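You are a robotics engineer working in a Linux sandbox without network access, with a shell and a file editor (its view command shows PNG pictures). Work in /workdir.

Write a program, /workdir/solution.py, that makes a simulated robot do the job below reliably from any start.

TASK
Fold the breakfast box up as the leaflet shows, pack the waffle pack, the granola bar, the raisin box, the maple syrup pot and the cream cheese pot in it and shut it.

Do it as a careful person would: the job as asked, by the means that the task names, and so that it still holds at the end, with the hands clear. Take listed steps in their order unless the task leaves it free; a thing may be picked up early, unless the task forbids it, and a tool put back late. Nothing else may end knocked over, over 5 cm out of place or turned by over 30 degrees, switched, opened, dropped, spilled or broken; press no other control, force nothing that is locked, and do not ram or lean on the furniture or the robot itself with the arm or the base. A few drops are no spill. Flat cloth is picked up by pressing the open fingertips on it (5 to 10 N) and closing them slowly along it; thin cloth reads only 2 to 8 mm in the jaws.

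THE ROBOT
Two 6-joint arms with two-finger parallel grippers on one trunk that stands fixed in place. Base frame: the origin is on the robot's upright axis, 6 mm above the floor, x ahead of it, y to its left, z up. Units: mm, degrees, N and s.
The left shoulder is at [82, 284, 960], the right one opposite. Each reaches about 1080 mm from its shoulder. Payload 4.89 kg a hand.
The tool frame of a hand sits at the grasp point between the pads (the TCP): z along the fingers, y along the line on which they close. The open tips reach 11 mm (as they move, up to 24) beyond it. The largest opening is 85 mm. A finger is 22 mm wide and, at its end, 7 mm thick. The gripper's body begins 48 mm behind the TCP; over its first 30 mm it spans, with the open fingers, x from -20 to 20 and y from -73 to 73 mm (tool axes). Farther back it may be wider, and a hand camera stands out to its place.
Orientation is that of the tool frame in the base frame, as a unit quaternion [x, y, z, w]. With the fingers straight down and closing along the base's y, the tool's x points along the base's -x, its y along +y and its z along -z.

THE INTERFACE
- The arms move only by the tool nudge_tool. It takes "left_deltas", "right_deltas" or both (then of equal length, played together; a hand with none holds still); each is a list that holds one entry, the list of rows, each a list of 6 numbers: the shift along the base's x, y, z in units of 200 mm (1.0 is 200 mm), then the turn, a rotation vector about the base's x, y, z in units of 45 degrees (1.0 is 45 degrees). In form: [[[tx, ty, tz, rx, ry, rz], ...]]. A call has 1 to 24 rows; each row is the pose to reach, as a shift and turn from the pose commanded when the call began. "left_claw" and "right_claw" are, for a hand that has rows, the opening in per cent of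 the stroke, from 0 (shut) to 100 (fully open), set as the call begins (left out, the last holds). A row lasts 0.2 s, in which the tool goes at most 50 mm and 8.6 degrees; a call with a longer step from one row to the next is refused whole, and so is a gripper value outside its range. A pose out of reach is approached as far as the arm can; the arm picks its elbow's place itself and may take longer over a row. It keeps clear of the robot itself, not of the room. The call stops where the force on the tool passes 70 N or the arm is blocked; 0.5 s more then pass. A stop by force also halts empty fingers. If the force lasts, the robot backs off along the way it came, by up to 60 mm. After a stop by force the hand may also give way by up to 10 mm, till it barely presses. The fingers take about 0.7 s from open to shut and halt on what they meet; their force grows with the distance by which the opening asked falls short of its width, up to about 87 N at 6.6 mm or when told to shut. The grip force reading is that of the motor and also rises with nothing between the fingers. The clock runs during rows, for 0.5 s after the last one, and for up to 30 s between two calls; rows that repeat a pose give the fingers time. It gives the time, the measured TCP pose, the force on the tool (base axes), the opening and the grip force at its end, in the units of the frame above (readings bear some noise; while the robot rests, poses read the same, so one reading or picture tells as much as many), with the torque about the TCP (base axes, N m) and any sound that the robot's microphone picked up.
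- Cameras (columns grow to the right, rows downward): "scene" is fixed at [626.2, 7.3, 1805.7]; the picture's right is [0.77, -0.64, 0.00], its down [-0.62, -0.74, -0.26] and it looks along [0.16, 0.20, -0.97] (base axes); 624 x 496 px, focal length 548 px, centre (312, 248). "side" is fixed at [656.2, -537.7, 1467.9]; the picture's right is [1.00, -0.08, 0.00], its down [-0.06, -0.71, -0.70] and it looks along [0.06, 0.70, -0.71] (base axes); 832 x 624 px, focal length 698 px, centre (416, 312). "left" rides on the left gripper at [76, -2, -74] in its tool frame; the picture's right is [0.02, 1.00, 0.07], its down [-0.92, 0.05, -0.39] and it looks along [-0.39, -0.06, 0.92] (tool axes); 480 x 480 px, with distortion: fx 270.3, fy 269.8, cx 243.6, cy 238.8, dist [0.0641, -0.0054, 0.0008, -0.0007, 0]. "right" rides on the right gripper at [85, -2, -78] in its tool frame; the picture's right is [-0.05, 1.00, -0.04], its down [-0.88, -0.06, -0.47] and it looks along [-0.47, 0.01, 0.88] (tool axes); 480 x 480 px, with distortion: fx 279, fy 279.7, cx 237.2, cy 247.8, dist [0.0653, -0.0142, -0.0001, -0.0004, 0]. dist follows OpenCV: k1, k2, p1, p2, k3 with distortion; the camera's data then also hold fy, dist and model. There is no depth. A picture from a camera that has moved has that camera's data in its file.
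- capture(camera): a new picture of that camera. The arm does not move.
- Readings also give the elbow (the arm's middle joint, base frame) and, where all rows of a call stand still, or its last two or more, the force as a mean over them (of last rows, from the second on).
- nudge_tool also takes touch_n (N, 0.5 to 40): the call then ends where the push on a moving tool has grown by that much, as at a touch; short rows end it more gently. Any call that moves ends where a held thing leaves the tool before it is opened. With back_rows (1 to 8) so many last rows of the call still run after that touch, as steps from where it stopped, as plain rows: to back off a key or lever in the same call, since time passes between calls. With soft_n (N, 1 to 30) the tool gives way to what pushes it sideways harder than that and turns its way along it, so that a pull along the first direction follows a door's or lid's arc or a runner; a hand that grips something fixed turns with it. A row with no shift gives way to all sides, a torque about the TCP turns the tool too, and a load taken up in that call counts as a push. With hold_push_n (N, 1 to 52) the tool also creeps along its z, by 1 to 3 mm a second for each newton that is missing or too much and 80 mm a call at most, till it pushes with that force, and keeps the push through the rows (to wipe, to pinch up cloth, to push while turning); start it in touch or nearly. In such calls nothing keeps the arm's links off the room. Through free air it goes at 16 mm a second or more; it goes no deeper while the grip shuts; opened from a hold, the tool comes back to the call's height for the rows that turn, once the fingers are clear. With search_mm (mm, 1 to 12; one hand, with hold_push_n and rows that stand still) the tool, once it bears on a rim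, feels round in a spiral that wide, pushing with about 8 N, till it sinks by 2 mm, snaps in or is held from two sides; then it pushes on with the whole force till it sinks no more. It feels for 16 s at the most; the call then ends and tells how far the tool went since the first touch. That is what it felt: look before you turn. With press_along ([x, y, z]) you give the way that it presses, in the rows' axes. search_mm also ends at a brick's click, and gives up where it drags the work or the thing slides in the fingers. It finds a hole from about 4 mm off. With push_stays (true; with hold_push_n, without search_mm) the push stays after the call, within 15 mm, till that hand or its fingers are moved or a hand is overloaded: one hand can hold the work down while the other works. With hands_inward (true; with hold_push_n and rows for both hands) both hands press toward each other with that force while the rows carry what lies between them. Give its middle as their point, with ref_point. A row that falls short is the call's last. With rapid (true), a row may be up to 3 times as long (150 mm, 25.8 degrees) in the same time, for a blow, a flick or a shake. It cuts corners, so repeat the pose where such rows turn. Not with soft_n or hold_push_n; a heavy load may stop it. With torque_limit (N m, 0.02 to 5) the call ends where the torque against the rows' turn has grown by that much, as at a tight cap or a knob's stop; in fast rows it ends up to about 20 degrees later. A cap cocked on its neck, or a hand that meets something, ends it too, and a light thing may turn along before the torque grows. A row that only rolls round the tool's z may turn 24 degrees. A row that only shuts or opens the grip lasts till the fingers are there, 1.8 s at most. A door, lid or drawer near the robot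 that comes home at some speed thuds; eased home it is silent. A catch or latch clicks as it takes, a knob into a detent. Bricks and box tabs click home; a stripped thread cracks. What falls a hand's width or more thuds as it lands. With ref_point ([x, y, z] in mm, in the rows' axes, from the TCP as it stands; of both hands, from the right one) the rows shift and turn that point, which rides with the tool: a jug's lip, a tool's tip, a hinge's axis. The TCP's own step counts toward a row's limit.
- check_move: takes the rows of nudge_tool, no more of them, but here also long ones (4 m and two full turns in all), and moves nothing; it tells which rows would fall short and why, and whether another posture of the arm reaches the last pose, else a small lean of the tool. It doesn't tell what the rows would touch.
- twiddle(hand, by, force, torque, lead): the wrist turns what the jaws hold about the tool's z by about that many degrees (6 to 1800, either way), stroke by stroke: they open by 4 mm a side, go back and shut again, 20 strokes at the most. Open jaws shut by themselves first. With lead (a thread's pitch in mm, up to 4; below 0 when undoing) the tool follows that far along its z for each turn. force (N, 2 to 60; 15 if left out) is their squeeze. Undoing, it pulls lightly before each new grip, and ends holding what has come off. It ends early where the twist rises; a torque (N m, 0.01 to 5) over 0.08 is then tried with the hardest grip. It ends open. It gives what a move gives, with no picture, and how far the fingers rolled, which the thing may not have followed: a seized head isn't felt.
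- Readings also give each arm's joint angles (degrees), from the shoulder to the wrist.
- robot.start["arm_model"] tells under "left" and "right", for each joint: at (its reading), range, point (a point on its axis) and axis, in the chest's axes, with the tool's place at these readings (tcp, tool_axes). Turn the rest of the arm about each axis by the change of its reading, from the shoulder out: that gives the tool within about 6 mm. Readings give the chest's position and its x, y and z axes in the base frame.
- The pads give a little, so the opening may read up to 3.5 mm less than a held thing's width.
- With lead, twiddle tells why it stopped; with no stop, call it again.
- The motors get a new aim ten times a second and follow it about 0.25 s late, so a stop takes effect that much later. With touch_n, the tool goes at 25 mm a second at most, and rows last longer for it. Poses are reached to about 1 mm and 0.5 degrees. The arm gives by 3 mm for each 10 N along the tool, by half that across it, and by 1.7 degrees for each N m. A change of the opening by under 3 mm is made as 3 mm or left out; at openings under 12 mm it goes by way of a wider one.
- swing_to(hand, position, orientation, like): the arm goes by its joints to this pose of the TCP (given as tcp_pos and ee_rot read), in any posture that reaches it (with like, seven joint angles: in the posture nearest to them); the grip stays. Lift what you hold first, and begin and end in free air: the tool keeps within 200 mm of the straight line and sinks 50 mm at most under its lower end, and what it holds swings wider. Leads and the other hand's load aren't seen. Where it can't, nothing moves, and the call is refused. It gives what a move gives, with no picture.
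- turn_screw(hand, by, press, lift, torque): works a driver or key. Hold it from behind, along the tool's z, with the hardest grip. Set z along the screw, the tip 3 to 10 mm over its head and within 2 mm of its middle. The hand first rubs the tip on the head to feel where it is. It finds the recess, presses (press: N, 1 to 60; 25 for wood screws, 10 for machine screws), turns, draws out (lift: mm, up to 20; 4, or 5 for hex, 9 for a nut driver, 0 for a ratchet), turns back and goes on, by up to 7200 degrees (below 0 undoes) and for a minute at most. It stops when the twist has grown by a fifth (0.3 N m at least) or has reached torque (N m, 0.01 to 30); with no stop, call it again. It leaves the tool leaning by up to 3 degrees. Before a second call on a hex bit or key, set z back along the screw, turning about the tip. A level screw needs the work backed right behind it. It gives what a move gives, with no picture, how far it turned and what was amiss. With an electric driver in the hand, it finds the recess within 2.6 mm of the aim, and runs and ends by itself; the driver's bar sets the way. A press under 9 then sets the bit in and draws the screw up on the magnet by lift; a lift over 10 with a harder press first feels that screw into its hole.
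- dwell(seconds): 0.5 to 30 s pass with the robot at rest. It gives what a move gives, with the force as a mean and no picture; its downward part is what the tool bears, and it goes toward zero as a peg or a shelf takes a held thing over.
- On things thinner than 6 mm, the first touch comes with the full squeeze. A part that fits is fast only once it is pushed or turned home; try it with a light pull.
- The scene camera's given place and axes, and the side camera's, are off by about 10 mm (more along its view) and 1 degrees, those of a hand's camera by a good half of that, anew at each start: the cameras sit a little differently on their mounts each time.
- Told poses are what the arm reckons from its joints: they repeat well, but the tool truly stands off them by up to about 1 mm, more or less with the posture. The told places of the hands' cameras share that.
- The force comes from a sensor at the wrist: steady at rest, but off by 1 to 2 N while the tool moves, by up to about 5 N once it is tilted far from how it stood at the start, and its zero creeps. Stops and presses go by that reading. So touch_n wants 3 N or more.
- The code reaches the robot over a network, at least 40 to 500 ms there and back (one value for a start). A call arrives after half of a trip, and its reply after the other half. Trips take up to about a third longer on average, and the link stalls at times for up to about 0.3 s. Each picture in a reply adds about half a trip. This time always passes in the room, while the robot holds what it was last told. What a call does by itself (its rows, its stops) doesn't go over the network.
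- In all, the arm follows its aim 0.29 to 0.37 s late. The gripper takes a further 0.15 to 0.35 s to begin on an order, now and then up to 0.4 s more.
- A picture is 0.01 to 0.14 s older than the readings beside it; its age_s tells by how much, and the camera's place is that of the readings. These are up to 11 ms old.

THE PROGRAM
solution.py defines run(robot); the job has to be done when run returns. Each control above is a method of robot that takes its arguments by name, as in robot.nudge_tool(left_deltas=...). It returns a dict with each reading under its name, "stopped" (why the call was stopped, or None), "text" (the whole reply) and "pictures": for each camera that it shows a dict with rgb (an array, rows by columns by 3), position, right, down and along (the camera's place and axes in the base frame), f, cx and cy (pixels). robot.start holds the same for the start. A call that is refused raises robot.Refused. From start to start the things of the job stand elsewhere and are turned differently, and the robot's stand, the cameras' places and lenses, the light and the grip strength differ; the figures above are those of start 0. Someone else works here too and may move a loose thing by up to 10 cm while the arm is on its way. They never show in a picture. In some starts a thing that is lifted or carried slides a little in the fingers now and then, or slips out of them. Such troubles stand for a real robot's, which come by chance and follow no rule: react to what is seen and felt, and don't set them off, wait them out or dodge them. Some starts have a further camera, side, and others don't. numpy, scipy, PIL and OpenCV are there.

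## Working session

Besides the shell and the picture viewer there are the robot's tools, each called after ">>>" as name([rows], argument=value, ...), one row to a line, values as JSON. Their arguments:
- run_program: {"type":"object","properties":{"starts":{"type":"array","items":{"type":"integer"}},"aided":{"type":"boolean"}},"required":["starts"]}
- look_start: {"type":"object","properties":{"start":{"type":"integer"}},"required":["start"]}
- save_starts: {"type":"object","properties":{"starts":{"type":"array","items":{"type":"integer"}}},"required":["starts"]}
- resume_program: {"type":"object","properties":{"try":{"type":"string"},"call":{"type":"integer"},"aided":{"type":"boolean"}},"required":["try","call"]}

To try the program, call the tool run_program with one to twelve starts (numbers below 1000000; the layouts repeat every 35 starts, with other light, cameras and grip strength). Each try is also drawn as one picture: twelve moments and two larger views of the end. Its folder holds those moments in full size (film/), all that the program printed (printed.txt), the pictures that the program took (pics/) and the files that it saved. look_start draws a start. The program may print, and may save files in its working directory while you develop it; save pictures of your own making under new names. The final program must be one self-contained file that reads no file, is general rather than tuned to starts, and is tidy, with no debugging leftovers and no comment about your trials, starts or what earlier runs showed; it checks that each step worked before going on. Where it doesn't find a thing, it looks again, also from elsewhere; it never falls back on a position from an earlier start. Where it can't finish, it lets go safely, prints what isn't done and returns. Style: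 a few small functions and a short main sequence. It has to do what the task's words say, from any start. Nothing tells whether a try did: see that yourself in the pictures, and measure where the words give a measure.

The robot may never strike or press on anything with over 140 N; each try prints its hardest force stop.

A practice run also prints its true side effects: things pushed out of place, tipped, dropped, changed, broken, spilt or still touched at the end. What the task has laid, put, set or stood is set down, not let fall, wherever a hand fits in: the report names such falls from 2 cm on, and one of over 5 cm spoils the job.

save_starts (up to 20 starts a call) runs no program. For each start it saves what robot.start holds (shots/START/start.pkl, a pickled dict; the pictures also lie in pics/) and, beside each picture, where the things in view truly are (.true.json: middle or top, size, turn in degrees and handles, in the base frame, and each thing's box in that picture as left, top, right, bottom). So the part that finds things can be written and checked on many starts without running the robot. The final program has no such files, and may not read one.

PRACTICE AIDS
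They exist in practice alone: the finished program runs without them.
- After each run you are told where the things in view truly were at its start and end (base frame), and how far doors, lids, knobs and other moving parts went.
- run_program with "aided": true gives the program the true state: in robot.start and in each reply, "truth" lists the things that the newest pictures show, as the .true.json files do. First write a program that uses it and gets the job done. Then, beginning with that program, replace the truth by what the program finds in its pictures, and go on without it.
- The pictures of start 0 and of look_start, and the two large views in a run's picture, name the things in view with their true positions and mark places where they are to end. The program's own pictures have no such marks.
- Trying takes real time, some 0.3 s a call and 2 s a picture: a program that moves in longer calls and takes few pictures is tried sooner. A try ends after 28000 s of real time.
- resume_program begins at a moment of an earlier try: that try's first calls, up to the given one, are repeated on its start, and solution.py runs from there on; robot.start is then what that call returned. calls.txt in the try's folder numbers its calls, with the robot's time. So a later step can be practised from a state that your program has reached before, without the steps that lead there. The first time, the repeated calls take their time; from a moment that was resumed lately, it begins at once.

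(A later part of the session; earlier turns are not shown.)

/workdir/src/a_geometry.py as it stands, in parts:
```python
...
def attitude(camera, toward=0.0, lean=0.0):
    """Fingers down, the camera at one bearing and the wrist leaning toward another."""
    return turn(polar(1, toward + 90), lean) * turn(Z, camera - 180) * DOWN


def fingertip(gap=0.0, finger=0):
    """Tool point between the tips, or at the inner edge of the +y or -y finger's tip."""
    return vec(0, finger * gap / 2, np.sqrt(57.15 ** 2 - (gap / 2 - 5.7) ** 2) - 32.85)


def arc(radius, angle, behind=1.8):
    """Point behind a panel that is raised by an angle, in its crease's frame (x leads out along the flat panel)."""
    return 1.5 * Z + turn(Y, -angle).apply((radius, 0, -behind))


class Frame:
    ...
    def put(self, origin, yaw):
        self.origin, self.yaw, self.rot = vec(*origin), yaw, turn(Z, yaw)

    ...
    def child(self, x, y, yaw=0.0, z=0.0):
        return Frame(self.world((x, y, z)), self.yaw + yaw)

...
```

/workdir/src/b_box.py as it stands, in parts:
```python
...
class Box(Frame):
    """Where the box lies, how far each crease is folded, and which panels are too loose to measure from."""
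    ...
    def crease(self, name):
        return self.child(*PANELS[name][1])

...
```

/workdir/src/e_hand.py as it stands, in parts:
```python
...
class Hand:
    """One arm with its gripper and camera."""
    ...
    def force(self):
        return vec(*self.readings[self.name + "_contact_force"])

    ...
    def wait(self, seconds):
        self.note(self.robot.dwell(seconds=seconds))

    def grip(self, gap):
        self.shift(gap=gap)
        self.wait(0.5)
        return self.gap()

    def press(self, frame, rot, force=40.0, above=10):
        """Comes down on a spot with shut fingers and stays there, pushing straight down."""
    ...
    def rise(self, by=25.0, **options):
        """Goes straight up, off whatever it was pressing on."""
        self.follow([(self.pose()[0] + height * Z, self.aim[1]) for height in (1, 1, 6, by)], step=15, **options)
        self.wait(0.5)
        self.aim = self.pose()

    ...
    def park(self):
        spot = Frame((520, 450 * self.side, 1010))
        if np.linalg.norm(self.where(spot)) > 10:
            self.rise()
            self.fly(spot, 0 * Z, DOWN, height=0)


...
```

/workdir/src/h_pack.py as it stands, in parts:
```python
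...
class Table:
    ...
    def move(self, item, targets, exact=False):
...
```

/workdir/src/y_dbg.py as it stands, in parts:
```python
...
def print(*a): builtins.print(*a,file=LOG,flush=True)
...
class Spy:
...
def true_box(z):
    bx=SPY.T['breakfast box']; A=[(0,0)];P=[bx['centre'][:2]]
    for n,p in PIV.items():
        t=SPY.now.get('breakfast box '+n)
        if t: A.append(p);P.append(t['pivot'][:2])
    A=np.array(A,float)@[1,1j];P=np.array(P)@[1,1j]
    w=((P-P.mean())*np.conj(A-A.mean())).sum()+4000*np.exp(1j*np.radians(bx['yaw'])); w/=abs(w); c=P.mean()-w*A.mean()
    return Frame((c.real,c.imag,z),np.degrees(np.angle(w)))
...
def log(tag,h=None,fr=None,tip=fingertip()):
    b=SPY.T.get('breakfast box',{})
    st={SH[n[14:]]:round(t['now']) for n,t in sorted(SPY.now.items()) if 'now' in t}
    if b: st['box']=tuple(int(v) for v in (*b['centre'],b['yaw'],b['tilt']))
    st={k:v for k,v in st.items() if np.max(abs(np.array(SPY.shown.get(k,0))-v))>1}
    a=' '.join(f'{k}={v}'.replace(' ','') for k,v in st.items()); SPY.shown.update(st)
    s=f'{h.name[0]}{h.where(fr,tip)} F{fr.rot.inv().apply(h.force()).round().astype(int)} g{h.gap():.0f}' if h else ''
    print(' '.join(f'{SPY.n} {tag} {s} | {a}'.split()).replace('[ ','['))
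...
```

```bash
cd /workdir && cat src/h_pack.py; cat runs/044_start154/log.txt; cat sm; ls runs/044_start154
```

```text
# ---------------------------------------------------------------- packing

SLOTS = {   # x, y and heading in the box: room for the fingers between the items, and for wings and flap at the walls
    "raisin box": (-15, 60, 0), "waffle pack": (-45, -19, 90), "granola bar": (15, -19, 90),
    "cream cheese pot": (62, 35, 0), "maple syrup pot": (62, -30, 0)}
WORK_AREA = vec(*[(x, y, 0) for y in range(-204, 364, 9) for x in np.linspace(-1, 1, 30) * (102 if y < -150 else 155 if y < -90 else 175)])


def slot(box, item):
    return [box.child(*SLOTS[item.name], item.usual[2] + 3)]


def gripper(gap):
    """Points on the outside of the fingers, the body and the camera, from the middle of the tips."""
    back = np.arange(0, 86, 3.5)
    x, y = np.interp(back, [38, 45], [11, 20]), gap / 2 + np.interp(back, [0, 18, 49, 85], [7, 9, 22, 42])
    return np.vstack([np.c_[a * x, b * y, -back] for a in (-1, 0, 1) for b in (-1, 1)]
                     + [(a, b, -d) for a, d in ((100, 85), (-60, 100)) for b in (-25, 0, 25)])


class Grasp:
    """A way to hold an item: the camera's bearing on it, the lean away from the camera and the shift along it."""

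    def __init__(self, hand, item, camera, lean, along):
        across = 0 if item.size[0] < 60 and (camera + 45) % 180 > 90 else 1
        self.skew = 0 if item.round else abs((camera + 90 * across) % 180 - 90)
        self.hand, self.item, self.rot = hand, item, attitude(camera, camera + 180, lean)
        self.least, skew, tilt = item.size[across], np.radians(min(self.skew, 60)), np.radians(abs(lean))
        self.width = self.least / np.cos(skew) + 22 * np.tan(skew)
        self.tip = fingertip(min(self.width, 85)) - 6 * Z
        self.point = vec(along, 0, 4 + 11 * np.sin(tilt) + 6 * np.cos(tilt) - item.usual[2])
        self.cost = abs(lean) + 2 * self.skew + abs(along) + 4 * hand.side + 3 * (1 - across)

    def room(self, frame, things, play):
        """How far the opened hand stays off other things when the item lies at a frame; below 0 if out of reach."""
        if not self.hand.reaches(frame, (self.point, self.rot), (self.point + 70 * Z, self.rot), tip=self.tip):
            return -1
        points = frame.world(self.point + self.rot.apply(gripper(self.width + play) + 6 * Z))
        return min(8, *(thing.room(points) for thing in things if thing is not self.item))


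def plan_move(hands, item, targets, exact, box, food=()):
    """The plainest grasp that serves both where the item lies and at a target; an exact one keeps its heading."""
    things, leans = [box, *food], range(-20, 51, 10)
    grasps = [Grasp(hand, item, camera, lean, along) for hand in hands for camera in range(0, 360, 10)
              for lean in (leans[1:4] if hand.side > 0 and box.angles["front wall"] else leans)     # the arm crosses the box
              for along in ((0, -25, 25) if item.size[0] > 60 else (0,))]
    rooms = {grasp: grasp.room(item, things, 12) for grasp in grasps
             if (grasp.cost < 30 and not grasp.skew if exact else grasp.skew <= 30)}
    for grasp in sorted((grasp for grasp in rooms if rooms[grasp] > 0), key=lambda g: g.cost - 3 * rooms[g]):
        for target in targets:
            turned = [target.child(0, 0, yaw) for yaw in range(0, 360, 180 if exact and not item.round else 10)]
            best = max(turned, key=lambda frame: grasp.room(frame, things, 6))
            if grasp.room(best, things, 6) > 0:
                return grasp, best
    return None


def squeeze(grasp):
    """Tries ever smaller openings until the item is just held; the jaws make no fine steps, so they open in between."""
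    for gap in np.arange(grasp.width + 1.5, grasp.least - 7, -0.25):
        grasp.hand.shift(gap=gap + 4)
        grasp.hand.grip(gap)
        if grasp.hand.holds():
            ilog(f'ask{gap - grasp.width:.1f}', grasp.hand, grasp.item, grasp.item)  #D
            return True
    return False


def transfer(grasp, target):
    """Picks the item up and sets it down at the target, unless a last look shows that it has been moved."""
    hand, item, pose, tip = grasp.hand, grasp.item, (grasp.point, grasp.rot), grasp.tip
    lift = 78 if target.origin[2] > item.origin[2] + 1 else 42
    hand.fly(item, grasp.point + 30 * Z, grasp.rot, tip=tip, gap=grasp.width + 12)
    hand.wait(0.5)
    if not item.lies_still(hand.view()):
        return hand.rise(70)
    if hand.move(item, pose, tip=tip, step=2, touch_n=4) and squeeze(grasp):
        hand.shift(5 * Z, step=2)
        hand.fly(target, grasp.point + 30 * Z, grasp.rot, tip=tip, height=lift, step=25)
        hand.move(target, pose, tip=tip, step=2, touch_n=4)
        ilog('down', hand, item, target)  #D
        item.put(target.origin, target.yaw)
    hand.grip(grasp.width + 6)
    hand.rise(70)


class Table:
    """The food on the table, and the two hands that move it."""

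    def __init__(self, hands, box, edge):
        self.hands, self.box, self.edge, self.food = hands, box, edge, [Item(name) for name in SLOTS]
        self.end = 0.0      # how far along its edge the table goes to the right

    def take_over(self, hand):
        for other in self.hands:
            if other is not hand:
                other.park()
        return hand

    def look(self, point, distance, roll=0):
        spot = vec(*point[:2], self.edge.origin[2])
        hand = max(self.hands, key=lambda hand: min(hand.posture(spot, DOWN)[0], -20) - 20 * hand.side)
        return self.take_over(hand).look(spot, distance, roll + 15 - 15 * hand.side), spot

    def scan(self, items):
        """Looks all over the table, and again from other sides, until the items are found."""
        for roll, ys in ((0, (-450, -230)), (50, (-450, -250, -50, 150))):
            looks = [self.look(self.edge.world((x, y, 0)), 260, roll) for y in ys for x in (130, 310)]
            items = [item for item in items if not item.spot(looks, 260)]
            if not items:
                return [view for view, _ in looks]
        raise Failed(f"the {items[0].name} was not found")

    def find(self, item):
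        """Measures an item from close by."""
        for roll in (0, 40, -40):
            if item.spot([self.look(item.origin, 130, roll)], 130):
                return
            if roll > 0:
                self.scan([item])
        raise Failed(f"the {item.name} could not be made out")

    def move(self, item, targets, exact=False):
        plan = plan_move(self.hands, item, targets, exact, self.box, self.food)
        print('plan', item.name, len(targets), plan and (plan[0].hand.name, plan[0].cost, plan[0].skew, plan[1].origin))  #D
        if plan:
            self.take_over(plan[0].hand)
            transfer(*plan)
            self.find(item)
        return bool(plan)

    def put_aside(self, item, keep_off):
        """Moves an item to the nearest place within easy reach where it has room all round."""
        spots = [self.edge.child(x, y, 0, item.usual[2]) for x in range(65, 340, 10) for y in np.arange(self.end + 70, 0, 10)]
        others = np.vstack([keep_off] + [other.world(other.outline()) for other in self.food if other is not item])
        spots = [spot for spot in spots if self.hands[1].posture(spot.origin, DOWN)[0] > 15
                 and np.hypot(*(others - spot.origin).T[:2]).min() > np.hypot(*item.size[:2]) / 2 + 14]
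        self.move(item, sorted(spots, key=lambda spot: np.linalg.norm(spot.origin - item.origin))[:60:3])

    def clear(self, places):
        """Finds the food, picks the place with the least of it in the blank's way, and fetches what is in the way or far off."""
        end = find_edge(self.edge.child(250, -420, 90), self.scan(self.food))
        self.end = self.edge.local(end.origin)[1]
        print('end', self.end)  #D
        swept = {place: np.vstack([frame.world(WORK_AREA) for frame in self.box.toward(place)]) for place in places}
        place = min(places, key=lambda place: sum(item.room(swept[place]) < 5 for item in self.food))
        tray = Box(place.child(*SETBACK).origin, place.yaw)
        tray.angles.update({"front wall": 90, "back wall": 38})
        for item in 3 * self.food:
            if item.room(swept[place]) < 5 or not plan_move(self.hands, item, slot(tray, item), True, tray):
                self.find(item)
                self.put_aside(item, swept[place])
        return place

    def packed(self, item):
        x, y, _ = self.box.local(item.world(item.outline())).T
        return abs(x).max() < 92 and -78 < y.min() and y.max() < 89

    def pack(self):
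        for item in 3 * list(np.repeat(self.food, 2)):
            if not self.packed(item):
                locate(self.take_over(self.hands[1]), self.box)
                self.find(item)
                if not self.move(item, slot(self.box, item), exact=True):
                    self.put_aside(item, self.box.world(WORK_AREA))
        if not all(map(self.packed, self.food)):
            raise Failed("not in the box: " + ", ".join(item.name for item in self.food if not self.packed(item)))


45 survey 0.97 err[0.3 -0.9 0.3] 0.2 | box=(757,261,733,49,0)
[583.5 259.  731.8] 0.5 [757.5 260.6 731.8] [-5.2 -3.5  2.4  0.3 -0.1  0.5] [ 2.3  8.4 -0.3  0.  -0.1  0.1]
58 spot raisi 0.90 err[-0.1 0. ] 0 w-0.3 |
58 spot waffl 0.78 err[-0.5 -0.2] -0 w-0.4 |
58 spot grano 0.85 err[-0.2 0.4] -0 w-0.7 |
58 spot cream 0.44 err[-245.8 47.9] 62 w-3.1 |
58 spot maple 0.85 err[-0.1 1.1] 1 w-1.4 |
85 spot cream 0.83 err[1.2 -1.7] 1 w-0.5 |
end -605.9999999999999
91 spot waffl 0.87 err[0.5 -0.4] -0 w0.0 |
plan waffle pack 20 ('right', -4, 0, array([851. , -24.6, 751.8]))
94 still 0.74 [-1. 1.1 0. ] -0.1 |
127 ask-0.5 gap49.9 gf1 [-0.2 -0.7 -9.8] yaw0 tilt0 |
130 down gap49.9 gf1 [-1. -0.4 -9.8] yaw-0 tilt0 |
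137 spot waffl 0.86 err[1.9 1. ] 1 w0.1 |
143 spot cream 0.65 err[0.4 -0.6] 1 w-3.3 |
146 spot cream 0.46 err[-0.4 -1.4] -2 w-1.9 |
161 spot cream 0.45 err[-223.2 75.8] 64 w1.1 |
188 spot cream 0.84 err[0.9 -1.6] 1 w-0.4 |
191 spot cream 0.81 err[0.4 -0.5] 1 w-0.7 |
plan cream cheese pot 20 ('left', 34, 0, array([ 911.7, -104.1,  750.8]))
194 still 0.66 [0.9 -2.7 0. ] 0.4 |
239 ask-1.5 gap40.5 gf1 [-0.8 2.5 -10.8] yaw-2 tilt0 |
242 down gap40.5 gf0 [0.3 2.1 -9.8] yaw-2 tilt0 |
253 spot cream 0.92 err[0.7 0.9] 1 w-0.5 |
259 locate l 0.97 err[0.4 -1.1 0.3] 0.2 |
269 locate r 0.77 err[0.4 -0.4 0.3] 0.3 |
271 down r[60.2 1.4 -0.4] F[1 0 6] g86 |
275 push r[52.4 0.3 -0.3] F[9 0 6] g86 |
282 off |
291 dwell r[-36.5 0.6 22.3] F[1 -1 1] g85 |
295 locate r 0.75 err[0.3 -1.1 0.3] 0.3 |
295 left side seen 0 |
297 down r[60.5 0.6 -0.4] F[1 0 6] g86 |
302 push r[51.6 0.3 -0.4] F[15 -1 4] g86 |
309 off | LS=11
318 dwell r[-37.3 0.8 22. ] F[6 1 7] g86 | lfe=-42 LS=150
322 locate r 0.74 err[0.1 -0.9 0.3] 0.2 | lfe=-22 LS=89
322 left side seen 85 |
328 locate r 0.99 err[0.9 -0.5 0.3] 0.3 | lbe=-22
332 drag r[-100.8 -45.8 25.6] F[-1 0 0] g3 | box=(646,252,733,1,0)
339 locate r 0.94 err[0.6 -0.3 0.3] 0.2 |
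349 locate l 0.99 err[0.7 -1.7 0.3] 0.2 |
351 down l[62.3 0.1 -0.4] F[0 2 6] g86 |
356 push l[51.9 0.3 0.7] F[13 -2 0] g86 |
363 off |
372 dwell l[-35.7 0.5 22.5] F[0 -1 2] g85 |
376 locate l 0.98 err[0.4 -1.3 0.3] 0.1 |
376 right side seen 0 |
378 down l[62.3 -0. -0. ] F[1 1 8] g86 |
383 push l[52.1 0.2 0.3] F[14 -2 1] g86 |
390 off | RS=5
399 dwell l[-36.1 0.1 22.6] F[0 -1 1] g85 |
403 locate l 0.98 err[0.3 -1.4 0.3] 0.2 |
403 right side seen 5 |
405 down l[62.3 0.2 -0.3] F[1 1 6] g86 |
410 push l[51.8 0.7 0.7] F[14 -2 1] g86 |
417 off | RS=17
426 dwell l[-35.4 0.7 20.7] F[4 1 8] g86 | rbe=-46 rfe=-46 RS=151
430 locate l 0.98 err[0.1 -1.2 0.3] 0.1 | rfe=-24 RS=90
430 right side seen 90 |
435 right back ear 0 l[84.5 60.5 36.3] F[-1 -3 1] g3 | rbe=147
440 rel | rbe=87
445 left back ear 180 l[-83.2 62.2 35.9] F[1 6 2] g3 | lbe=147
450 rel | lbe=87
456 locate l 0.96 err[0.9 -1.4 0.3] 0.1 |
465 locate r 0.79 err[0.4 -0. 0.3] 0.1 |
470 right front ear 0 r[83. -61. 37.] F[2 -2 3] g3 | rfe=147
475 rel | rfe=87
480 left front ear 180 r[-83.8 -60.2 35.8] F[1 3 2] g3 | lfe=147
485 rel | lfe=87
499 locate r 0.73 err[0. -0.2 0.3] -0.1 |
501 75 r[-87.6 -121.3 87.7] F[-1 -3 0] g0 | FW=72 IW=6 WT=6
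503 behind r[-24.8 -206.6 45.5] F[-1 0 1] g0 | FW=33 IW=1 WT=1
507 rolled r[-24.6 -63.1 35.5] F[1 4 10] g0 | FW=88 IW=42 lfe=90 WT=97
508 rel | FW=51 IW=22 lfe=87 WT=57
510 astride r[-24.8 -71.7 30.9] F[0 0 3] g44 | FW=89 IW=32 lfe=90 rfe=90 WT=92
   ! 514 stopped in row 3 (right hand): the held thing left the tool; the commanded 
   ! 516 stopped in row 4 (right hand): the held thing left the tool; the commanded 
519 pinch r[-25.8 -88.2 12.4] F[2 0 1] g24 | IW=66 WT=95 box=(646,245,733,2,0)
531 top 0 r[-25. -83.5 55.9] F[-1 0 25] g0 | FW=54 IW=53 lfe=99 rfe=99 WT=66
Not done: folding the box, packing the food, shutting the box; the front wall's tabs did not click home
#!/bin/bash
# sm run : short summary of each start
for d in /workdir/runs/$1_*; do echo "${d##*_} $(grep -c '^plan.*[0-9] (' $d/log.txt) moves; gf $(grep -oP 'ask.*gf\K\d+' $d/log.txt | tr '\n' ' '); seen $(grep -oP 'seen \K\d+' $d/log.txt | tr '\n' ' '); minloc $(grep -oP 'locate . \K\S+' $d/log.txt | sort | head -1); $(tail -1 $d/log.txt | cut -c1-150)"; grep '!' $d/log.txt | grep -vE 'held thing|click' | cut -c1-90 | head -${2:-4}; done
calls.txt
film
film.png
log.txt
pics
printed.txt
solution.py
truth.jsonl
```

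```bash
cd /workdir && sed -n 508,522p runs/044_start154/calls.txt | cut -c1-400; for d in runs/04[34]_*; do echo $d; grep -A4 'astride' $d/log.txt | cut -c1-130; done; ls runs/044_start154/film
```

```text
508 1060.9 s nudge_tool
509 1062.9 s nudge_tool
510 1067.9 s nudge_tool
511 1070.0 s nudge_tool
512 1071.3 s dwell
513 1075.2 s nudge_tool
514 1077.2 s nudge_tool
515 1078.4 s nudge_tool
516 1080.4 s nudge_tool
517 1081.8 s nudge_tool
518 1085.2 s nudge_tool
519 1088.0 s dwell
520 1089.6 s nudge_tool
521 1090.8 s dwell
522 1093.2 s nudge_tool
runs/043_start0
304 astride r[-25.6 -71.3 30.8] F[0 -1 4] g44 | FW=90 IW=33 rfe=90 WT=92
311 pinch r[-24.7 -88. 11.8] F[-1 0 2] g9 | IW=103 WT=78
   ! 319 heard: click, click
323 top 2 r[-24.5 -85.3 55.8] F[-2 0 24] g0 | IW=87 WT=92
328 locate r 0.99 err[0.5 -0.7 -0.6] 0.4 |
runs/043_start15
290 astride r[-24.9 -71.3 32. ] F[-1 -1 5] g44 | FW=90 IW=33 lfe=92 rfe=92 WT=90
297 pinch r[-24. -88.3 12.3] F[0 0 3] g9 | IW=109 lfe=90 LS=90 rfe=90 WT=71 box=(742,138,737,0,0)
   ! 305 heard: click, click
309 top 2 r[-24.7 -84.3 55.1] F[0 1 24] g0 | IW=87 WT=92
314 locate r 0.99 err[-0.7 -1.8 0.2] -0.1 |
runs/043_start2
230 astride r[-24.4 -71.6 30.9] F[0 -3 4] g45 | FW=90 IW=33 lfe=90 rfe=90 WT=90
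237 pinch r[-24.5 -87.2 10.2] F[0 0 -1] g9 | IW=109 WT=71 box=(695,183,743,5,0)
   ! 245 heard: click, click
249 top 2 r[-24.8 -84.6 55.8] F[0 0 23] g0 | IW=89 WT=90
254 locate r 0.99 err[0.2 -0.3 -0.6] 0.2 |
runs/043_start4
runs/044_start144
488 astride r[-25.4 -71.6 29.8] F[0 -1 4] g44 | FW=89 IW=36 lfe=90 rfe=90 WT=90
495 pinch r[-25. -88.3 11.6] F[-1 -1 5] g9 | IW=110 WT=70
   ! 503 heard: click, click
507 top 2 r[-25.2 -84.6 55. ] F[0 0 25] g0 | IW=84 WT=95
512 locate r 0.99 err[-0.1 -0.6 -0.7] -0.1 |
runs/044_start148
294 astride r[-26. -71.1 30.7] F[2 -1 4] g45 | FW=90 IW=34 lfe=91 rfe=90 WT=90
   ! 298 stopped in row 3 (right hand): the held thing left the tool; the commanded 
302 pinch r[-25.1 -88.9 11.7] F[0 0 3] g9 | IW=109 WT=71
   ! 310 heard: click, click
314 top 2 r[-24.6 -83.9 54.9] F[-1 1 23] g0 | IW=85 WT=94
runs/044_start151
308 astride r[-24.8 -71.7 29.6] F[0 -2 2] g44 | FW=90 IW=36 lfe=90 rfe=90 WT=90
   ! 313 stopped in row 4 (right hand): the held thing left the tool; the commanded 
316 pinch r[-25.4 -88.4 11.8] F[-2 -1 5] g9 | IW=109 WT=71
   ! 324 heard: click, click
328 top 2 r[-24.8 -84.4 55.1] F[-1 -2 23] g0 | IW=87 WT=92
runs/044_start154
510 astride r[-24.8 -71.7 30.9] F[0 0 3] g44 | FW=89 IW=32 lfe=90 rfe=90 WT=92
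   ! 514 stopped in row 3 (right hand): the held thing left the tool; the commanded 
   ! 516 stopped in row 4 (right hand): the held thing left the tool; the commanded 
519 pinch r[-25.8 -88.2 12.4] F[2 0 1] g24 | IW=66 WT=95 box=(646,245,733,2,0)
531 top 0 r[-25. -83.5 55.9] F[-1 0 25] g0 | FW=54 IW=53 lfe=99 rfe=99 WT=66
runs/044_start157
332 astride r[-25.1 -71.6 29.9] F[0 0 3] g44 | FW=90 IW=36 lfe=90 rfe=90 WT=90
   ! 337 stopped in row 4 (right hand): the held thing left the tool; the commanded 
340 pinch r[-25. -87.9 12.2] F[0 0 4] g9 | IW=109 WT=71
   ! 348 heard: click, click
352 top 2 r[-24.8 -84.5 55.8] F[1 0 23] g0 | IW=86 WT=94
runs/044_start162
449 astride r[-24.1 -71.6 31.8] F[0 -3 3] g44 | FW=90 IW=30 lfe=90 rfe=90 WT=92
   ! 453 stopped in row 3 (right hand): the held thing left the tool; the commanded 
457 pinch r[-24.5 -88.9 12.3] F[1 1 2] g9 | IW=110 WT=70
   ! 465 heard: click, click
469 top 2 r[-24.3 -84.2 54.5] F[-1 0 21] g0 | IW=85 WT=94
runs/044_start168
279 astride r[-26. -70.9 30.8] F[0 0 2] g44 | FW=90 IW=35 lfe=90 rfe=90 WT=90
286 pinch r[-25.1 -88.1 11.6] F[0 1 3] g9 | IW=107 WT=73
   ! 294 heard: click, click
298 top 2 r[-25.6 -84.2 55.5] F[0 1 23] g0 | IW=88 WT=91
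303 locate r 1.00 err[0.9 -1. -0.5] 0.0 |
runs/044_start173
285 astride r[-25.3 -71.4 30.7] F[1 -1 4] g45 | FW=90 IW=34 lfe=90 rfe=91 WT=91
   ! 289 stopped in row 3 (right hand): the held thing left the tool; the commanded 
   ! 291 stopped in row 4 (right hand): the held thing left the tool; the commanded 
294 pinch r[-24.4 -87.9 11.5] F[-2 -1 2] g9 | IW=109 WT=71
   ! 302 heard: click, click
00_0s.png
01_30s.png
02_71s.png
03_134s.png
04_198s.png
05_273s.png
06_382s.png
07_529s.png
08_688s.png
09_850s.png
10_996s.png
11_1138s.png
```

```bash
cd /workdir && for d in runs/043_start15 runs/043_start2 runs/044_start157 runs/044_start168; do echo $d; grep -E 'down [lr]\[|push [lr]| off|seen' $d/log.txt | cut -c1-60 | sed 's/ g86 |//' | paste - - - - ; done; cat g5.py | head -30; cat bd
```

```text
runs/043_start15
132 down r[59. 0.5 -3.3] F[0 -1 1] g85 |	137 push r[49.9 0.3 0.7] F[10 2 1] g85 | box=(817,216,737,-7	144 off | LS=9	157 left side seen 80 |
186 down l[61.7 0.1 -0. ] F[1 0 6]	190 push l[52.7 0.8 0.6] F[8 0 1] g85 |	197 off | RS=11	210 right side seen 90 |
336 down l[53.6 -0.2 -0.2] F[1 -1 6]	340 push l[43.8 1. 0.5] F[9 1 0] g85 |	347 off | rw=11 box=(795,84,737,0,0)	360 right wing seen 95 |
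365 down l[52.4 -0.3 -3.2] F[0 0 1] g85 |	374 push l[31. 0. 2.9] F[5 0 6] g85 |	381 off |	394 left wing seen 0 |
396 down l[52.1 0.1 -3.3] F[0 0 1] g85 |	401 push l[41.1 -0.6 0.8] F[9 -2 0] g85 |	408 off | lw=6 box=(793,83,737,-1,0)	421 left wing seen 0 |
423 down l[52.8 0.1 -3.4] F[1 0 1] g85 |	428 push l[42.3 -0.3 0.7] F[12 -3 2]	435 off | lw=10 box=(788,82,737,-3,0)	448 left wing seen 110 |
453 down l[52.1 0.5 0.3] F[1 3 7]	458 push l[42.6 0.9 0.6] F[8 1 1] g85 |	465 off | flap=10 box=(786,81,737,-3,0)	478 flap seen 70 |
runs/043_start2
74 down r[60. 0.8 0.4] F[2 1 8]	78 push r[52. 0.4 0.9] F[9 1 3]	85 off | LS=9 box=(880,190,743,24,0)	98 left side seen 90 |
126 down l[61.6 0.6 -0.2] F[1 0 5]	130 push l[52.3 1. 1. ] F[11 0 0]	137 off | RS=12	150 right side seen 90 |
276 down l[53.4 -0.1 -0.5] F[0 -1 6]	280 push l[44.9 0.1 0.5] F[9 0 3]	287 off | rw=11	300 right wing seen 95 |
305 down l[52.3 0.2 -3.9] F[0 0 0] g85 |	310 push l[42.6 -0.6 0.6] F[10 -2 1]	317 off | lw=7 box=(751,130,743,4,0)	330 left wing seen 10 |
332 down l[52.3 -0.8 -4. ] F[1 0 1] g85 |	338 push l[42.1 -0.5 -0.4] F[14 -1 2]	345 off | lw=12	358 left wing seen 115 |
363 down l[53.6 -0. -0.3] F[2 2 8]	368 push l[42.9 0.1 0.4] F[11 0 4] box=(749,129,743,4,	375 off | flap=10	388 flap seen 70 |
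runs/044_start157
174 down r[59.8 -0.4 1. ] F[1 0 9]	178 push r[51.8 -0.4 1.1] F[10 0 5]	185 off | LS=9 box=(801,23,733,4,0)	198 left side seen 80 |
226 down l[61.7 0.9 -0.2] F[1 1 7]	231 push l[51.9 0.9 0.5] F[12 1 2]	238 off | RS=11	251 right side seen 85 |
379 down l[52.7 0.8 0. ] F[0 1 5]	383 push l[44.3 1. 0.6] F[12 2 0]	390 off | rw=12	403 right wing seen 95 |
408 down l[52.1 0.1 -2.7] F[1 0 0] g85 |	413 push l[42.3 -0.4 -2.2] F[10 -2 0] box=(758,67,733,	420 off | lw=10	433 left wing seen 10 |
435 down l[51.6 -0.1 -3.4] F[1 0 0] g85 |	440 push l[42. 0. -0.9] F[13 -2 2]	447 off | lw=18	460 left wing seen 105 |
465 down l[52.4 0.4 -0.2] F[3 1 8]	470 push l[43.1 0.2 0.6] F[11 0 2]	477 off | flap=10	490 flap seen 70 |
846 lid seen 88 |			
runs/044_start168
122 down r[59.9 -0.3 0.1] F[2 1 7]	126 push r[52.8 -0.7 0.5] F[11 2 3]	133 off | LS=11	146 left side seen 80 |
174 down l[61.6 0.4 0.2] F[2 0 7]	179 push l[51.6 0.2 0.5] F[12 1 1]	186 off | RS=11	199 right side seen 90 |
325 down l[53.5 0.4 -0. ] F[2 -1 8]	329 push l[44.1 0.8 0.6] F[10 0 2]	336 off | rw=11	349 right wing seen 95 |
354 down l[52.1 -0. -4.4] F[0 0 1] g85 |	358 push l[44.6 0.1 -0.9] F[9 1 1]	365 off | lw=12	378 left wing seen 115 |
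383 down l[53.5 -0.4 -0.1] F[1 0 8]	388 push l[43.5 -0.5 0.7] F[10 -1 2]	395 off | flap=10	408 flap seen 70 |
722 lid seen 90 |			
def run(robot):
    robot=Spy(robot); rd=dict(robot.start); L,R=Hand(robot,'left',rd),Hand(robot,'right',rd)
    box,edge=survey(L,R); table=Table((L,R),box,edge); place=table.clear(folding_places(R,edge)); print(edge.origin,edge.yaw,place.origin,L.mount,R.mount)
    fold_tray(L,R,box,place); fold_lid(L,R,box); print('=='); raise_back_wall(L,R,box); table.pack(); shut(L,R,box); R.park()
#!/bin/bash
# bd main.py : dev build
cd /workdir; cat src/[a-w]*.py src/y_dbg.py $1 > solution.py; python3 -c "import ast;ast.parse(open('solution.py').read())"
```

```bash
cd /workdir && cat > k1.py <<'E'
def run(robot):
    robot=Spy(robot); rd=dict(robot.start); L,R=Hand(robot,'left',rd),Hand(robot,'right',rd)
    box=Box((646.0,252.3,731.8),1.0); t=true_box(731.8); box.put(t.origin,t.yaw); print(box.origin,box.yaw)
    def astride(angle, inward, radius):
        return arc(radius, angle, -inward), attitude(-90, 0, 90 - angle)
    middle = box.crease("front wall").child(0, -25)
    def lg(tag): log(f"{tag} gf{rd['right_grip_force']:.0f} L{L.force()}",R,box,fingertip(R.gap()))
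    lg('start'); old=44
    for gap, radius in ((38,20),(32,7),(28,7),(24,9),(20,11),(16,13),(12,14),(0,15)):
        R.move(middle, astride(90, max(gap,10)/2-2, radius), tip=fingertip(old), step=1); lg(f'arm')
        R.grip(gap); lg(f'jaw {gap}'); old=gap
    L.park()
    R.grip(40); lg('open'); R.rise(65)
    R.press(middle.child(-6, 0, z=55), attitude(-90), 25); R.wait(2); lg('top'); R.rise()
E
./bd k1.py
```

```text
(no output)
```

>>> resume_program(try="044_start154", call=510, aided=true)

```text
start 154: the program ran to its end; ended at 1141 s after 43 calls; force stops 0; side effects: none; picture: runs/045_start154/film.png
truly, at the start (base frame, mm): breakfast box middle [757.0, 261.0, 733.0], turned 49.0 degrees; waffle pack middle [846.0, -2.0, 742.0], turned -116.0 degrees; breakfast box inside top [756.0, 263.0, 734.0], turned 49.0 degrees; granola bar middle [777.0, -216.0, 740.0], turned -14.0 degrees; raisin box middle [660.0, -10.0, 740.0], turned 155.0 degrees; maple syrup pot middle [856.0, -139.0, 740.0], turned 109.0 degrees; cream cheese pot middle [1013.0, 70.0, 740.0], turned -10.0 degrees; breakfast box left back ear middle [584.0, 242.0, 733.0], turned to 0.0 degrees (shut 90.0, open 0.0); breakfast box back wall middle [668.0, 339.0, 733.0], turned to -0.0 degrees (shut 90.0, open 0.0); breakfast box left lid wing middle [503.0, 327.0, 733.0], turned to 0.0 degrees (shut 90.0, open 0.0); breakfast box lid middle [583.0, 413.0, 733.0], turned to -0.0 degrees (shut 90.0, open 0.0); breakfast box left side middle [673.0, 165.0, 733.0], turned to 0.0 degrees (shut 90.0, open 0.0); breakfast box lid flap middle [501.0, 484.0, 733.0], turned to -0.0 degrees (shut 90.0, open 0.0); breakfast box right lid wing middle [657.0, 504.0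, 733.0], turned to 0.0 degrees (shut 90.0, open 0.0); breakfast box right back ear middle [752.0, 435.0, 733.0], turned to 0.0 degrees (shut 90.0, open 0.0); breakfast box right side middle [841.0, 358.0, 733.0], turned to 0.0 degrees (shut 90.0, open 0.0)
truly, at the end (base frame, mm): breakfast box middle [645.0, 246.0, 733.0], turned 2.0 degrees; waffle pack middle [850.0, -25.0, 742.0], turned 0.0 degrees; breakfast box inside top [645.0, 248.0, 735.0], turned 2.0 degrees; granola bar middle [777.0, -216.0, 740.0], turned -14.0 degrees; raisin box middle [660.0, -10.0, 740.0], turned 155.0 degrees; maple syrup pot middle [856.0, -139.0, 740.0], turned 109.0 degrees; cream cheese pot middle [912.0, -102.0, 740.0], turned -1.0 degrees; breakfast box inner wall middle [649.0, 146.0, 793.0], turned to 43.9 degrees (shut 90.0, open 0.0); breakfast box wall top middle [649.0, 122.0, 778.0], turned to 57.2 degrees (shut 90.0, open 0.0); breakfast box left front ear middle [576.0, 154.0, 760.0], turned to 87.3 degrees (shut 90.0, open 0.0); breakfast box front wall middle [649.0, 138.0, 754.0], turned to 51.0 degrees (shut 90.0, open 0.0); breakfast box right front ear middle [720.0, 159.0, 759.0], turned to 87.6 degrees (shut 90.0, open 0.0); breakfast box left side middle [544.0, 243.0, 760.0], turned to 90.0 degrees (shut 90.0, open 0.0); breakfast box right side middle [747.0, 250.0, 760.0], turned to 90.4 degrees (shut 90.0, open 0.0); breakfast box left back ear middle [570.0, 334.0, 760.0], turned to 86.7 degrees (shut 90.0, open 0.0); breakfast box right back ear middle [714.0, 338.0, 759.0], turned to 86.9 degrees (shut 90.0, open 0.0)
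truly, parts that move: breakfast box left back ear turns from 90 (shut) to 0 (open) degrees: 0 at the start, -21.6 to 146.8 on the way, 86.7 at the end; breakfast box back wall turns from 90 (shut) to 0 (open) degrees: -0 at the start, -0.1 to 1.2 on the way, 1.2 at the end; breakfast box left lid wing turns from 90 (shut) to 0 (open) degrees: 0 at the start, 0 to 0 on the way, -0 at the end; breakfast box lid turns from 90 (shut) to 0 (open) degrees: -0 at the start, -0 to -0 on the way, -0 at the end; breakfast box left side turns from 90 (shut) to 0 (open) degrees: 0 at the start, 0 to 150.1 on the way, 90 at the end; breakfast box lid flap turns from 90 (shut) to 0 (open) degrees: -0 at the start, -0 to -0 on the way, -0 at the end; breakfast box right lid wing turns from 90 (shut) to 0 (open) degrees: 0 at the start, 0 to 0.1 on the way, 0.1 at the end; breakfast box right back ear turns from 90 (shut) to 0 (open) degrees: 0 at the start, -46.2 to 147.2 on the way, 86.9 at the end
```

```bash
cd /workdir && ./lg
```

```text
[645.9 252.2 731.8] 1.7962303307587495
0 start gf1 L[0.5 -2.5 38.9] r[-24.9 -71.6 30.8] F[0 0 3] g44 | FW=89 IW=32 lbe=87 lfe=90 rbe=87 rfe=90 RS=90 WT=92 box=(646,252,733,2,0)
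1 arm gf1 L[0.6 -2.7 38.5] r[-24.6 -74.5 22. ] F[1 2 3] g44 | IW=38 WT=96
3 jaw 38 gf2 L[0.5 -2.5 38.8] r[-24.3 -74.5 20.5] F[-1 1 2] g39 | IW=41
4 arm gf1 L[0.3 -2.6 38.6] r[-24.6 -76.8 9.9] F[1 2 3] g39 | IW=51
6 jaw 32 gf2 L[0.4 -2.3 38.7] r[-24.3 -77.2 8. ] F[-1 2 2] g33 | IW=56
   ! 7 stopped in row 3 (right hand): the held thing left the tool; the commanded 
8 arm gf2 L[-1.1 -1.1 6.5] r[-25.5 -79. 8.4] F[1 3 1] g32 | IW=58
10 jaw 28 gf2 L[-0.8 -0.7 6.6] r[-25.9 -79.5 8.2] F[1 1 0] g28 | IW=61
   ! 11 stopped in row 4 (right hand): the held thing left the tool; the commanded 
12 arm gf1 L[0.7 -0.9 3.1] r[-25.7 -81.2 10.6] F[-1 3 1] g27 |
14 jaw 24 gf2 L[0.1 0.1 2.7] r[-25.3 -81.8 10.1] F[0 1 1] g25 | IW=64
15 arm gf2 L[0. 0.2 2.7] r[-25.2 -83.3 12.2] F[-1 2 1] g25 | box=(646,250,733,2,0)
17 jaw 20 gf11 L[0.3 -0.2 2.6] r[-25.2 -84.1 12.3] F[0 1 0] g24 |
18 arm gf11 L[-0.1 -0.6 3.6] r[-25. -85.7 14.2] F[1 3 -1] g24 | box=(646,248,734,2,1)
20 jaw 16 gf22 L[-0.5 -0.8 3.5] r[-25.6 -86.2 14.2] F[1 2 0] g23 | IW=67 WT=94
21 arm gf22 L[-0.3 -0.9 3.8] r[-25.7 -87.3 15. ] F[1 3 0] g23 |
23 jaw 12 gf21 L[-0.2 -1. 3.9] r[-25.7 -87.5 15. ] F[1 2 0] g23 | IW=70 WT=92
24 arm gf20 L[-0.4 -1.1 4.2] r[-25.8 -88.9 15.5] F[1 3 -1] g23 | box=(646,245,734,2,1)
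26 jaw 0 gf20 L[-0.2 -1.3 4.1] r[-25.9 -89.1 15.7] F[1 3 0] g22 | IW=72 WT=90
31 open gf0 L[0.8 -0.3 0.3] r[-25.8 -89.3 18.6] F[1 1 2] g40 | IW=64 LS=90 WT=85
41 top gf14 L[0.7 0. 0.2] r[-25. -83.8 55.7] F[-2 0 25] g0 | FW=53 IW=58 lfe=97 rfe=97 WT=62
```

```bash
cd /workdir && cat > k1.py <<'E'
def run(robot):
    robot=Spy(robot); rd=dict(robot.start); L,R=Hand(robot,'left',rd),Hand(robot,'right',rd)
    box=Box((646.0,252.3,731.8),1.0); t=true_box(731.8); box.put(t.origin,t.yaw)
    def astride(angle, inward, radius):
        return arc(radius, angle, -inward), attitude(-90, 0, 90 - angle)
    middle = box.crease("front wall").child(0, -25)
    def lg(tag): log(f"{tag} gf{rd['right_grip_force']:.0f} L{L.force().round()}",R,box,fingertip(R.gap()))
    lg('start')
    for inward, radius in ((20,6),(12,6),(6,6),(2,6),(-1,7),(-4,9),(-7,11),(-10,13),(-13,14),(-16,15),(-19,16)):
        R.move(middle, astride(90, inward, radius), tip=fingertip(44), step=1); lg(f'arm {inward}')
    R.wait(7); lg('wait')
    R.move(middle, astride(90, 20, 16), tip=fingertip(44), step=3); lg('back')
    L.park()
    R.rise(65)
    R.press(middle.child(-6, 0, z=55), attitude(-90), 25); R.wait(2); lg('top'); R.rise()
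E
./bd k1.py
```

```text
(no output)
```

>>> resume_program(try="044_start154", call=510, aided=true)

```text
start 154: the program ran to its end; ended at 1134 s after 29 calls; force stops 0; side effects: none; picture: runs/046_start154/film.png
truly, at the start (base frame, mm): breakfast box middle [757.0, 261.0, 733.0], turned 49.0 degrees; waffle pack middle [846.0, -2.0, 742.0], turned -116.0 degrees; breakfast box inside top [756.0, 263.0, 734.0], turned 49.0 degrees; granola bar middle [777.0, -216.0, 740.0], turned -14.0 degrees; raisin box middle [660.0, -10.0, 740.0], turned 155.0 degrees; maple syrup pot middle [856.0, -139.0, 740.0], turned 109.0 degrees; cream cheese pot middle [1013.0, 70.0, 740.0], turned -10.0 degrees; breakfast box left back ear middle [584.0, 242.0, 733.0], turned to 0.0 degrees (shut 90.0, open 0.0); breakfast box back wall middle [668.0, 339.0, 733.0], turned to -0.0 degrees (shut 90.0, open 0.0); breakfast box left lid wing middle [503.0, 327.0, 733.0], turned to 0.0 degrees (shut 90.0, open 0.0); breakfast box lid middle [583.0, 413.0, 733.0], turned to -0.0 degrees (shut 90.0, open 0.0); breakfast box left side middle [673.0, 165.0, 733.0], turned to 0.0 degrees (shut 90.0, open 0.0); breakfast box lid flap middle [501.0, 484.0, 733.0], turned to -0.0 degrees (shut 90.0, open 0.0); breakfast box right lid wing middle [657.0, 504.0, 733.0], turned to 0.0 degrees (shut 90.0, open 0.0); breakfast box right back ear middle [752.0, 435.0, 733.0], turned to 0.0 degrees (shut 90.0, open 0.0); breakfast box right side middle [841.0, 358.0, 733.0], turned to 0.0 degrees (shut 90.0, open 0.0)
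truly, at the end (base frame, mm): breakfast box middle [646.0, 264.0, 733.0], turned 2.0 degrees; waffle pack middle [850.0, -25.0, 742.0], turned 0.0 degrees; breakfast box inside top [646.0, 266.0, 735.0], turned 2.0 degrees; granola bar middle [777.0, -216.0, 740.0], turned -14.0 degrees; raisin box middle [660.0, -10.0, 740.0], turned 155.0 degrees; maple syrup pot middle [856.0, -139.0, 740.0], turned 109.0 degrees; cream cheese pot middle [912.0, -102.0, 740.0], turned -1.0 degrees; breakfast box inner wall middle [649.0, 162.0, 793.0], turned to 43.1 degrees (shut 90.0, open 0.0); breakfast box wall top middle [649.0, 139.0, 776.0], turned to 57.1 degrees (shut 90.0, open 0.0); breakfast box front wall middle [649.0, 155.0, 753.0], turned to 48.6 degrees (shut 90.0, open 0.0); breakfast box left front ear middle [576.0, 173.0, 760.0], turned to 87.1 degrees (shut 90.0, open 0.0); breakfast box right front ear middle [720.0, 177.0, 759.0], turned to 87.6 degrees (shut 90.0, open 0.0); breakfast box left side middle [544.0, 261.0, 760.0], turned to 90.0 degrees (shut 90.0, open 0.0); breakfast box right side middle [747.0, 267.0, 760.0], turned to 90.5 degrees (shut 90.0, open 0.0); breakfast box left back ear middle [571.0, 352.0, 760.0], turned to 86.4 degrees (shut 90.0, open 0.0); breakfast box right back ear middle [715.0, 356.0, 759.0], turned to 86.7 degrees (shut 90.0, open 0.0)
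truly, parts that move: breakfast box left back ear turns from 90 (shut) to 0 (open) degrees: 0 at the start, 0 to 86.9 on the way, 86.4 at the end; breakfast box back wall turns from 90 (shut) to 0 (open) degrees: -0 at the start, -0 to -0 on the way, 0 at the end; breakfast box left lid wing turns from 90 (shut) to 0 (open) degrees: 0 at the start, 0 to 0 on the way, 0 at the end; breakfast box lid turns from 90 (shut) to 0 (open) degrees: -0 at the start, -0 to -0 on the way, -0 at the end; breakfast box left side turns from 90 (shut) to 0 (open) degrees: 0 at the start, 0 to 90.5 on the way, 90 at the end; breakfast box lid flap turns from 90 (shut) to 0 (open) degrees: -0 at the start, -0 to -0 on the way, -0 at the end; breakfast box right lid wing turns from 90 (shut) to 0 (open) degrees: 0 at the start, 0 to 0 on the way, 0 at the end; breakfast box right back ear turns from 90 (shut) to 0 (open) degrees: 0 at the start, 0 to 87.1 on the way, 86.7 at the end
```

```bash
cd /workdir && ./lg
```

```text
0 start gf1 L[0. -2. 39.] r[-24.9 -71.6 30.8] F[0 0 3] g44 | FW=89 IW=32 lbe=87 lfe=90 rbe=87 rfe=90 RS=90 WT=92 box=(646,252,733,2,0)
1 arm 20 gf2 L[0. -3. 39.] r[-24.7 -71.3 7.1] F[1 1 2] g44 | IW=40 WT=96
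2 arm 12 gf3 L[0. -3. 39.] r[-25. -77.3 6.3] F[0 7 -2] g45 | IW=48
3 arm 6 gf2 L[0. -3. 39.] r[-25.5 -84.3 5.6] F[0 4 -1] g44 | IW=58
4 arm 2 gf2 L[0. -2. 38.] r[-25.3 -88.4 7.3] F[0 3 1] g44 | IW=62
5 arm -1 gf3 L[0. -3. 39.] r[-25.5 -90. 8. ] F[0 6 0] g45 |
6 arm -4 gf5 L[0. -3. 39.] r[-25.6 -91.7 10.5] F[0 9 0] g46 |
7 arm -7 gf7 L[0. -3. 39.] r[-25.7 -93.4 12.8] F[1 14 0] g46 | IW=64
8 arm -10 gf8 L[0. -4. 39.] r[-25.9 -95. 15.2] F[1 17 0] g48 |
9 arm -13 gf10 L[0. -4. 39.] r[-26. -96.1 16.5] F[1 20 0] g48 |
10 arm -16 gf13 L[0. -4. 39.] r[-26.3 -97.8 18. ] F[1 25 0] g49 | IW=66
11 arm -19 gf14 L[0. -5. 39.] r[-26.3 -99.2 19.8] F[1 29 0] g50 | WT=94
12 wait gf12 L[0. -6. 39.] r[-26.3 -101. 20.1] F[0 24 2] g49 | IW=76 WT=88
13 back gf3 L[0. -6. 39.] r[-24.5 -72.4 17. ] F[0 -3 1] g45 | IW=58 WT=78
27 top gf14 L[0. 0. 0.] r[-24.6 -85.8 53. ] F[0 -2 25] g0 | FW=49 IW=50 lfe=88 LS=90 rfe=88 WT=70 box=(646,264,733,2,0)
```

```bash
cd /workdir && cat > k1.py <<'E'
def run(robot):
    robot=Spy(robot); rd=dict(robot.start); L,R=Hand(robot,'left',rd),Hand(robot,'right',rd)
    box=Box((646.0,252.3,731.8),1.0); t=true_box(731.8); box.put(t.origin,t.yaw)
    def astride(angle, inward, radius):
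        return arc(radius, angle, -inward), attitude(-90, 0, 90 - angle)
    middle = box.crease("front wall").child(0, -25)
    def lg(tag): log(f"{tag} gf{rd['right_grip_force']:.0f} {R.gap()}",R,box,fingertip(R.gap()))
    lg('start'); L.park()
    for gap, inward, radius in ((36, 16, 20), (30, 13, 6), (0, 3.4, 5)):
        R.move(middle, astride(90, inward, radius), tip=fingertip(gap), gap=gap, step=3)
    for k in range(14):
        lg('wait'); R.wait(8)
        if R.gap()<12: break
    lg('end')
    R.grip(40); lg('open'); R.rise(65)
    R.press(middle.child(-6, 0, z=55), attitude(-90), 25); R.wait(2); lg('top'); R.rise()
E
./bd k1.py
```

```text
(no output)
```

>>> resume_program(try="044_start154", call=510, aided=true)

```text
start 154: the program ran to its end; ended at 1150 s after 26 calls; force stops 0; side effects: none; picture: runs/047_start154/film.png
truly, at the start (base frame, mm): breakfast box middle [757.0, 261.0, 733.0], turned 49.0 degrees; waffle pack middle [846.0, -2.0, 742.0], turned -116.0 degrees; breakfast box inside top [756.0, 263.0, 734.0], turned 49.0 degrees; granola bar middle [777.0, -216.0, 740.0], turned -14.0 degrees; raisin box middle [660.0, -10.0, 740.0], turned 155.0 degrees; maple syrup pot middle [856.0, -139.0, 740.0], turned 109.0 degrees; cream cheese pot middle [1013.0, 70.0, 740.0], turned -10.0 degrees; breakfast box left back ear middle [584.0, 242.0, 733.0], turned to 0.0 degrees (shut 90.0, open 0.0); breakfast box back wall middle [668.0, 339.0, 733.0], turned to -0.0 degrees (shut 90.0, open 0.0); breakfast box left lid wing middle [503.0, 327.0, 733.0], turned to 0.0 degrees (shut 90.0, open 0.0); breakfast box lid middle [583.0, 413.0, 733.0], turned to -0.0 degrees (shut 90.0, open 0.0); breakfast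 box left side middle [673.0, 165.0, 733.0], turned to 0.0 degrees (shut 90.0, open 0.0); breakfast box lid flap middle [501.0, 484.0, 733.0], turned to -0.0 degrees (shut 90.0, open 0.0); breakfast box right lid wing middle [657.0, 504.0, 733.0], turned to 0.0 degrees (shut 90.0, open 0.0); breakfast box right back ear middle [752.0, 435.0, 733.0], turned to 0.0 degrees (shut 90.0, open 0.0); breakfast box right side middle [841.0, 358.0, 733.0], turned to 0.0 degrees (shut 90.0, open 0.0)
truly, at the end (base frame, mm): breakfast box middle [646.0, 251.0, 733.0], turned 2.0 degrees; waffle pack middle [850.0, -25.0, 742.0], turned 0.0 degrees; breakfast box inside top [646.0, 252.0, 735.0], turned 2.0 degrees; granola bar middle [777.0, -216.0, 740.0], turned -14.0 degrees; raisin box middle [660.0, -10.0, 740.0], turned 155.0 degrees; maple syrup pot middle [856.0, -139.0, 740.0], turned 109.0 degrees; cream cheese pot middle [912.0, -102.0, 740.0], turned -1.0 degrees; breakfast box wall top middle [649.0, 162.0, 786.0], turned to 94.1 degrees (shut 90.0, open 0.0); breakfast box inner wall middle [649.0, 166.0, 759.0], turned to 85.1 degrees (shut 90.0, open 0.0); breakfast box front wall middle [649.0, 159.0, 760.0], turned to 89.5 degrees (shut 90.0, open 0.0); breakfast box left front ear middle [577.0, 160.0, 760.0], turned to 89.6 degrees (shut 90.0, open 0.0); breakfast box right front ear middle [721.0, 165.0, 760.0], turned to 89.6 degrees (shut 90.0, open 0.0); breakfast box left side middle [545.0, 248.0, 760.0], turned to 90.0 degrees (shut 90.0, open 0.0); breakfast box right side middle [748.0, 254.0, 760.0], turned to 89.9 degrees (shut 90.0, open 0.0); breakfast box left back ear middle [571.0, 338.0, 760.0], turned to 86.6 degrees (shut 90.0, open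 0.0); breakfast box right back ear middle [716.0, 343.0, 760.0], turned to 86.8 degrees (shut 90.0, open 0.0)
truly, parts that move: breakfast box left back ear turns from 90 (shut) to 0 (open) degrees: 0 at the start, 0 to 86.9 on the way, 86.6 at the end; breakfast box back wall turns from 90 (shut) to 0 (open) degrees: -0 at the start, -0 to -0 on the way, 0 at the end; breakfast box left lid wing turns from 90 (shut) to 0 (open) degrees: 0 at the start, 0 to 0 on the way, 0 at the end; breakfast box lid turns from 90 (shut) to 0 (open) degrees: -0 at the start, -0 to -0 on the way, -0 at the end; breakfast box left side turns from 90 (shut) to 0 (open) degrees: 0 at the start, 0 to 90 on the way, 90 at the end; breakfast box lid flap turns from 90 (shut) to 0 (open) degrees: -0 at the start, -0 to -0 on the way, -0 at the end; breakfast box right lid wing turns from 90 (shut) to 0 (open) degrees: 0 at the start, 0 to 0 on the way, 0 at the end; breakfast box right back ear turns from 90 (shut) to 0 (open) degrees: 0 at the start, 0 to 87.1 on the way, 86.8 at the end
```

```bash
cd /workdir && ./lg
```

```text
0 start gf1 43.9 r[-24.9 -71.6 30.8] F[0 0 3] g44 | FW=89 IW=32 lbe=87 lfe=90 rbe=87 rfe=90 RS=90 WT=92 box=(646,252,733,2,0)
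   ! 4 stopped in row 4 (right hand): the held thing left the tool; the commanded 
7 wait gf24 25.5 r[-25.1 -87.5 7.5] F[0 3 3] g26 | IW=65 LS=90 WT=96 box=(646,245,733,2,0)
8 wait gf24 23.9 r[-25.1 -88.9 7.7] F[-1 -1 5] g24 | IW=73 WT=90
9 wait gf23 22.1 r[-25. -89.7 7.8] F[-1 -2 6] g22 | IW=80 WT=84
10 wait gf24 20.5 r[-24.8 -90.1 7.8] F[-2 -4 6] g20 | IW=87 WT=80
11 wait gf24 17.7 r[-24.7 -90.5 7.8] F[-1 -4 5] g18 | IW=96 WT=74
12 end gf24 9.2 r[-24.8 -89.5 6.8] F[-1 -3 4] g9 | IW=107 box=(646,251,733,2,0)
14 open gf0 40.5 r[-25.6 -89.9 9. ] F[1 0 0] g40 | IW=104
   ! 20 heard: click, click
24 top gf18 0.0 r[-25.2 -84.6 54.2] F[1 1 24] g0 | IW=85 WT=94
```

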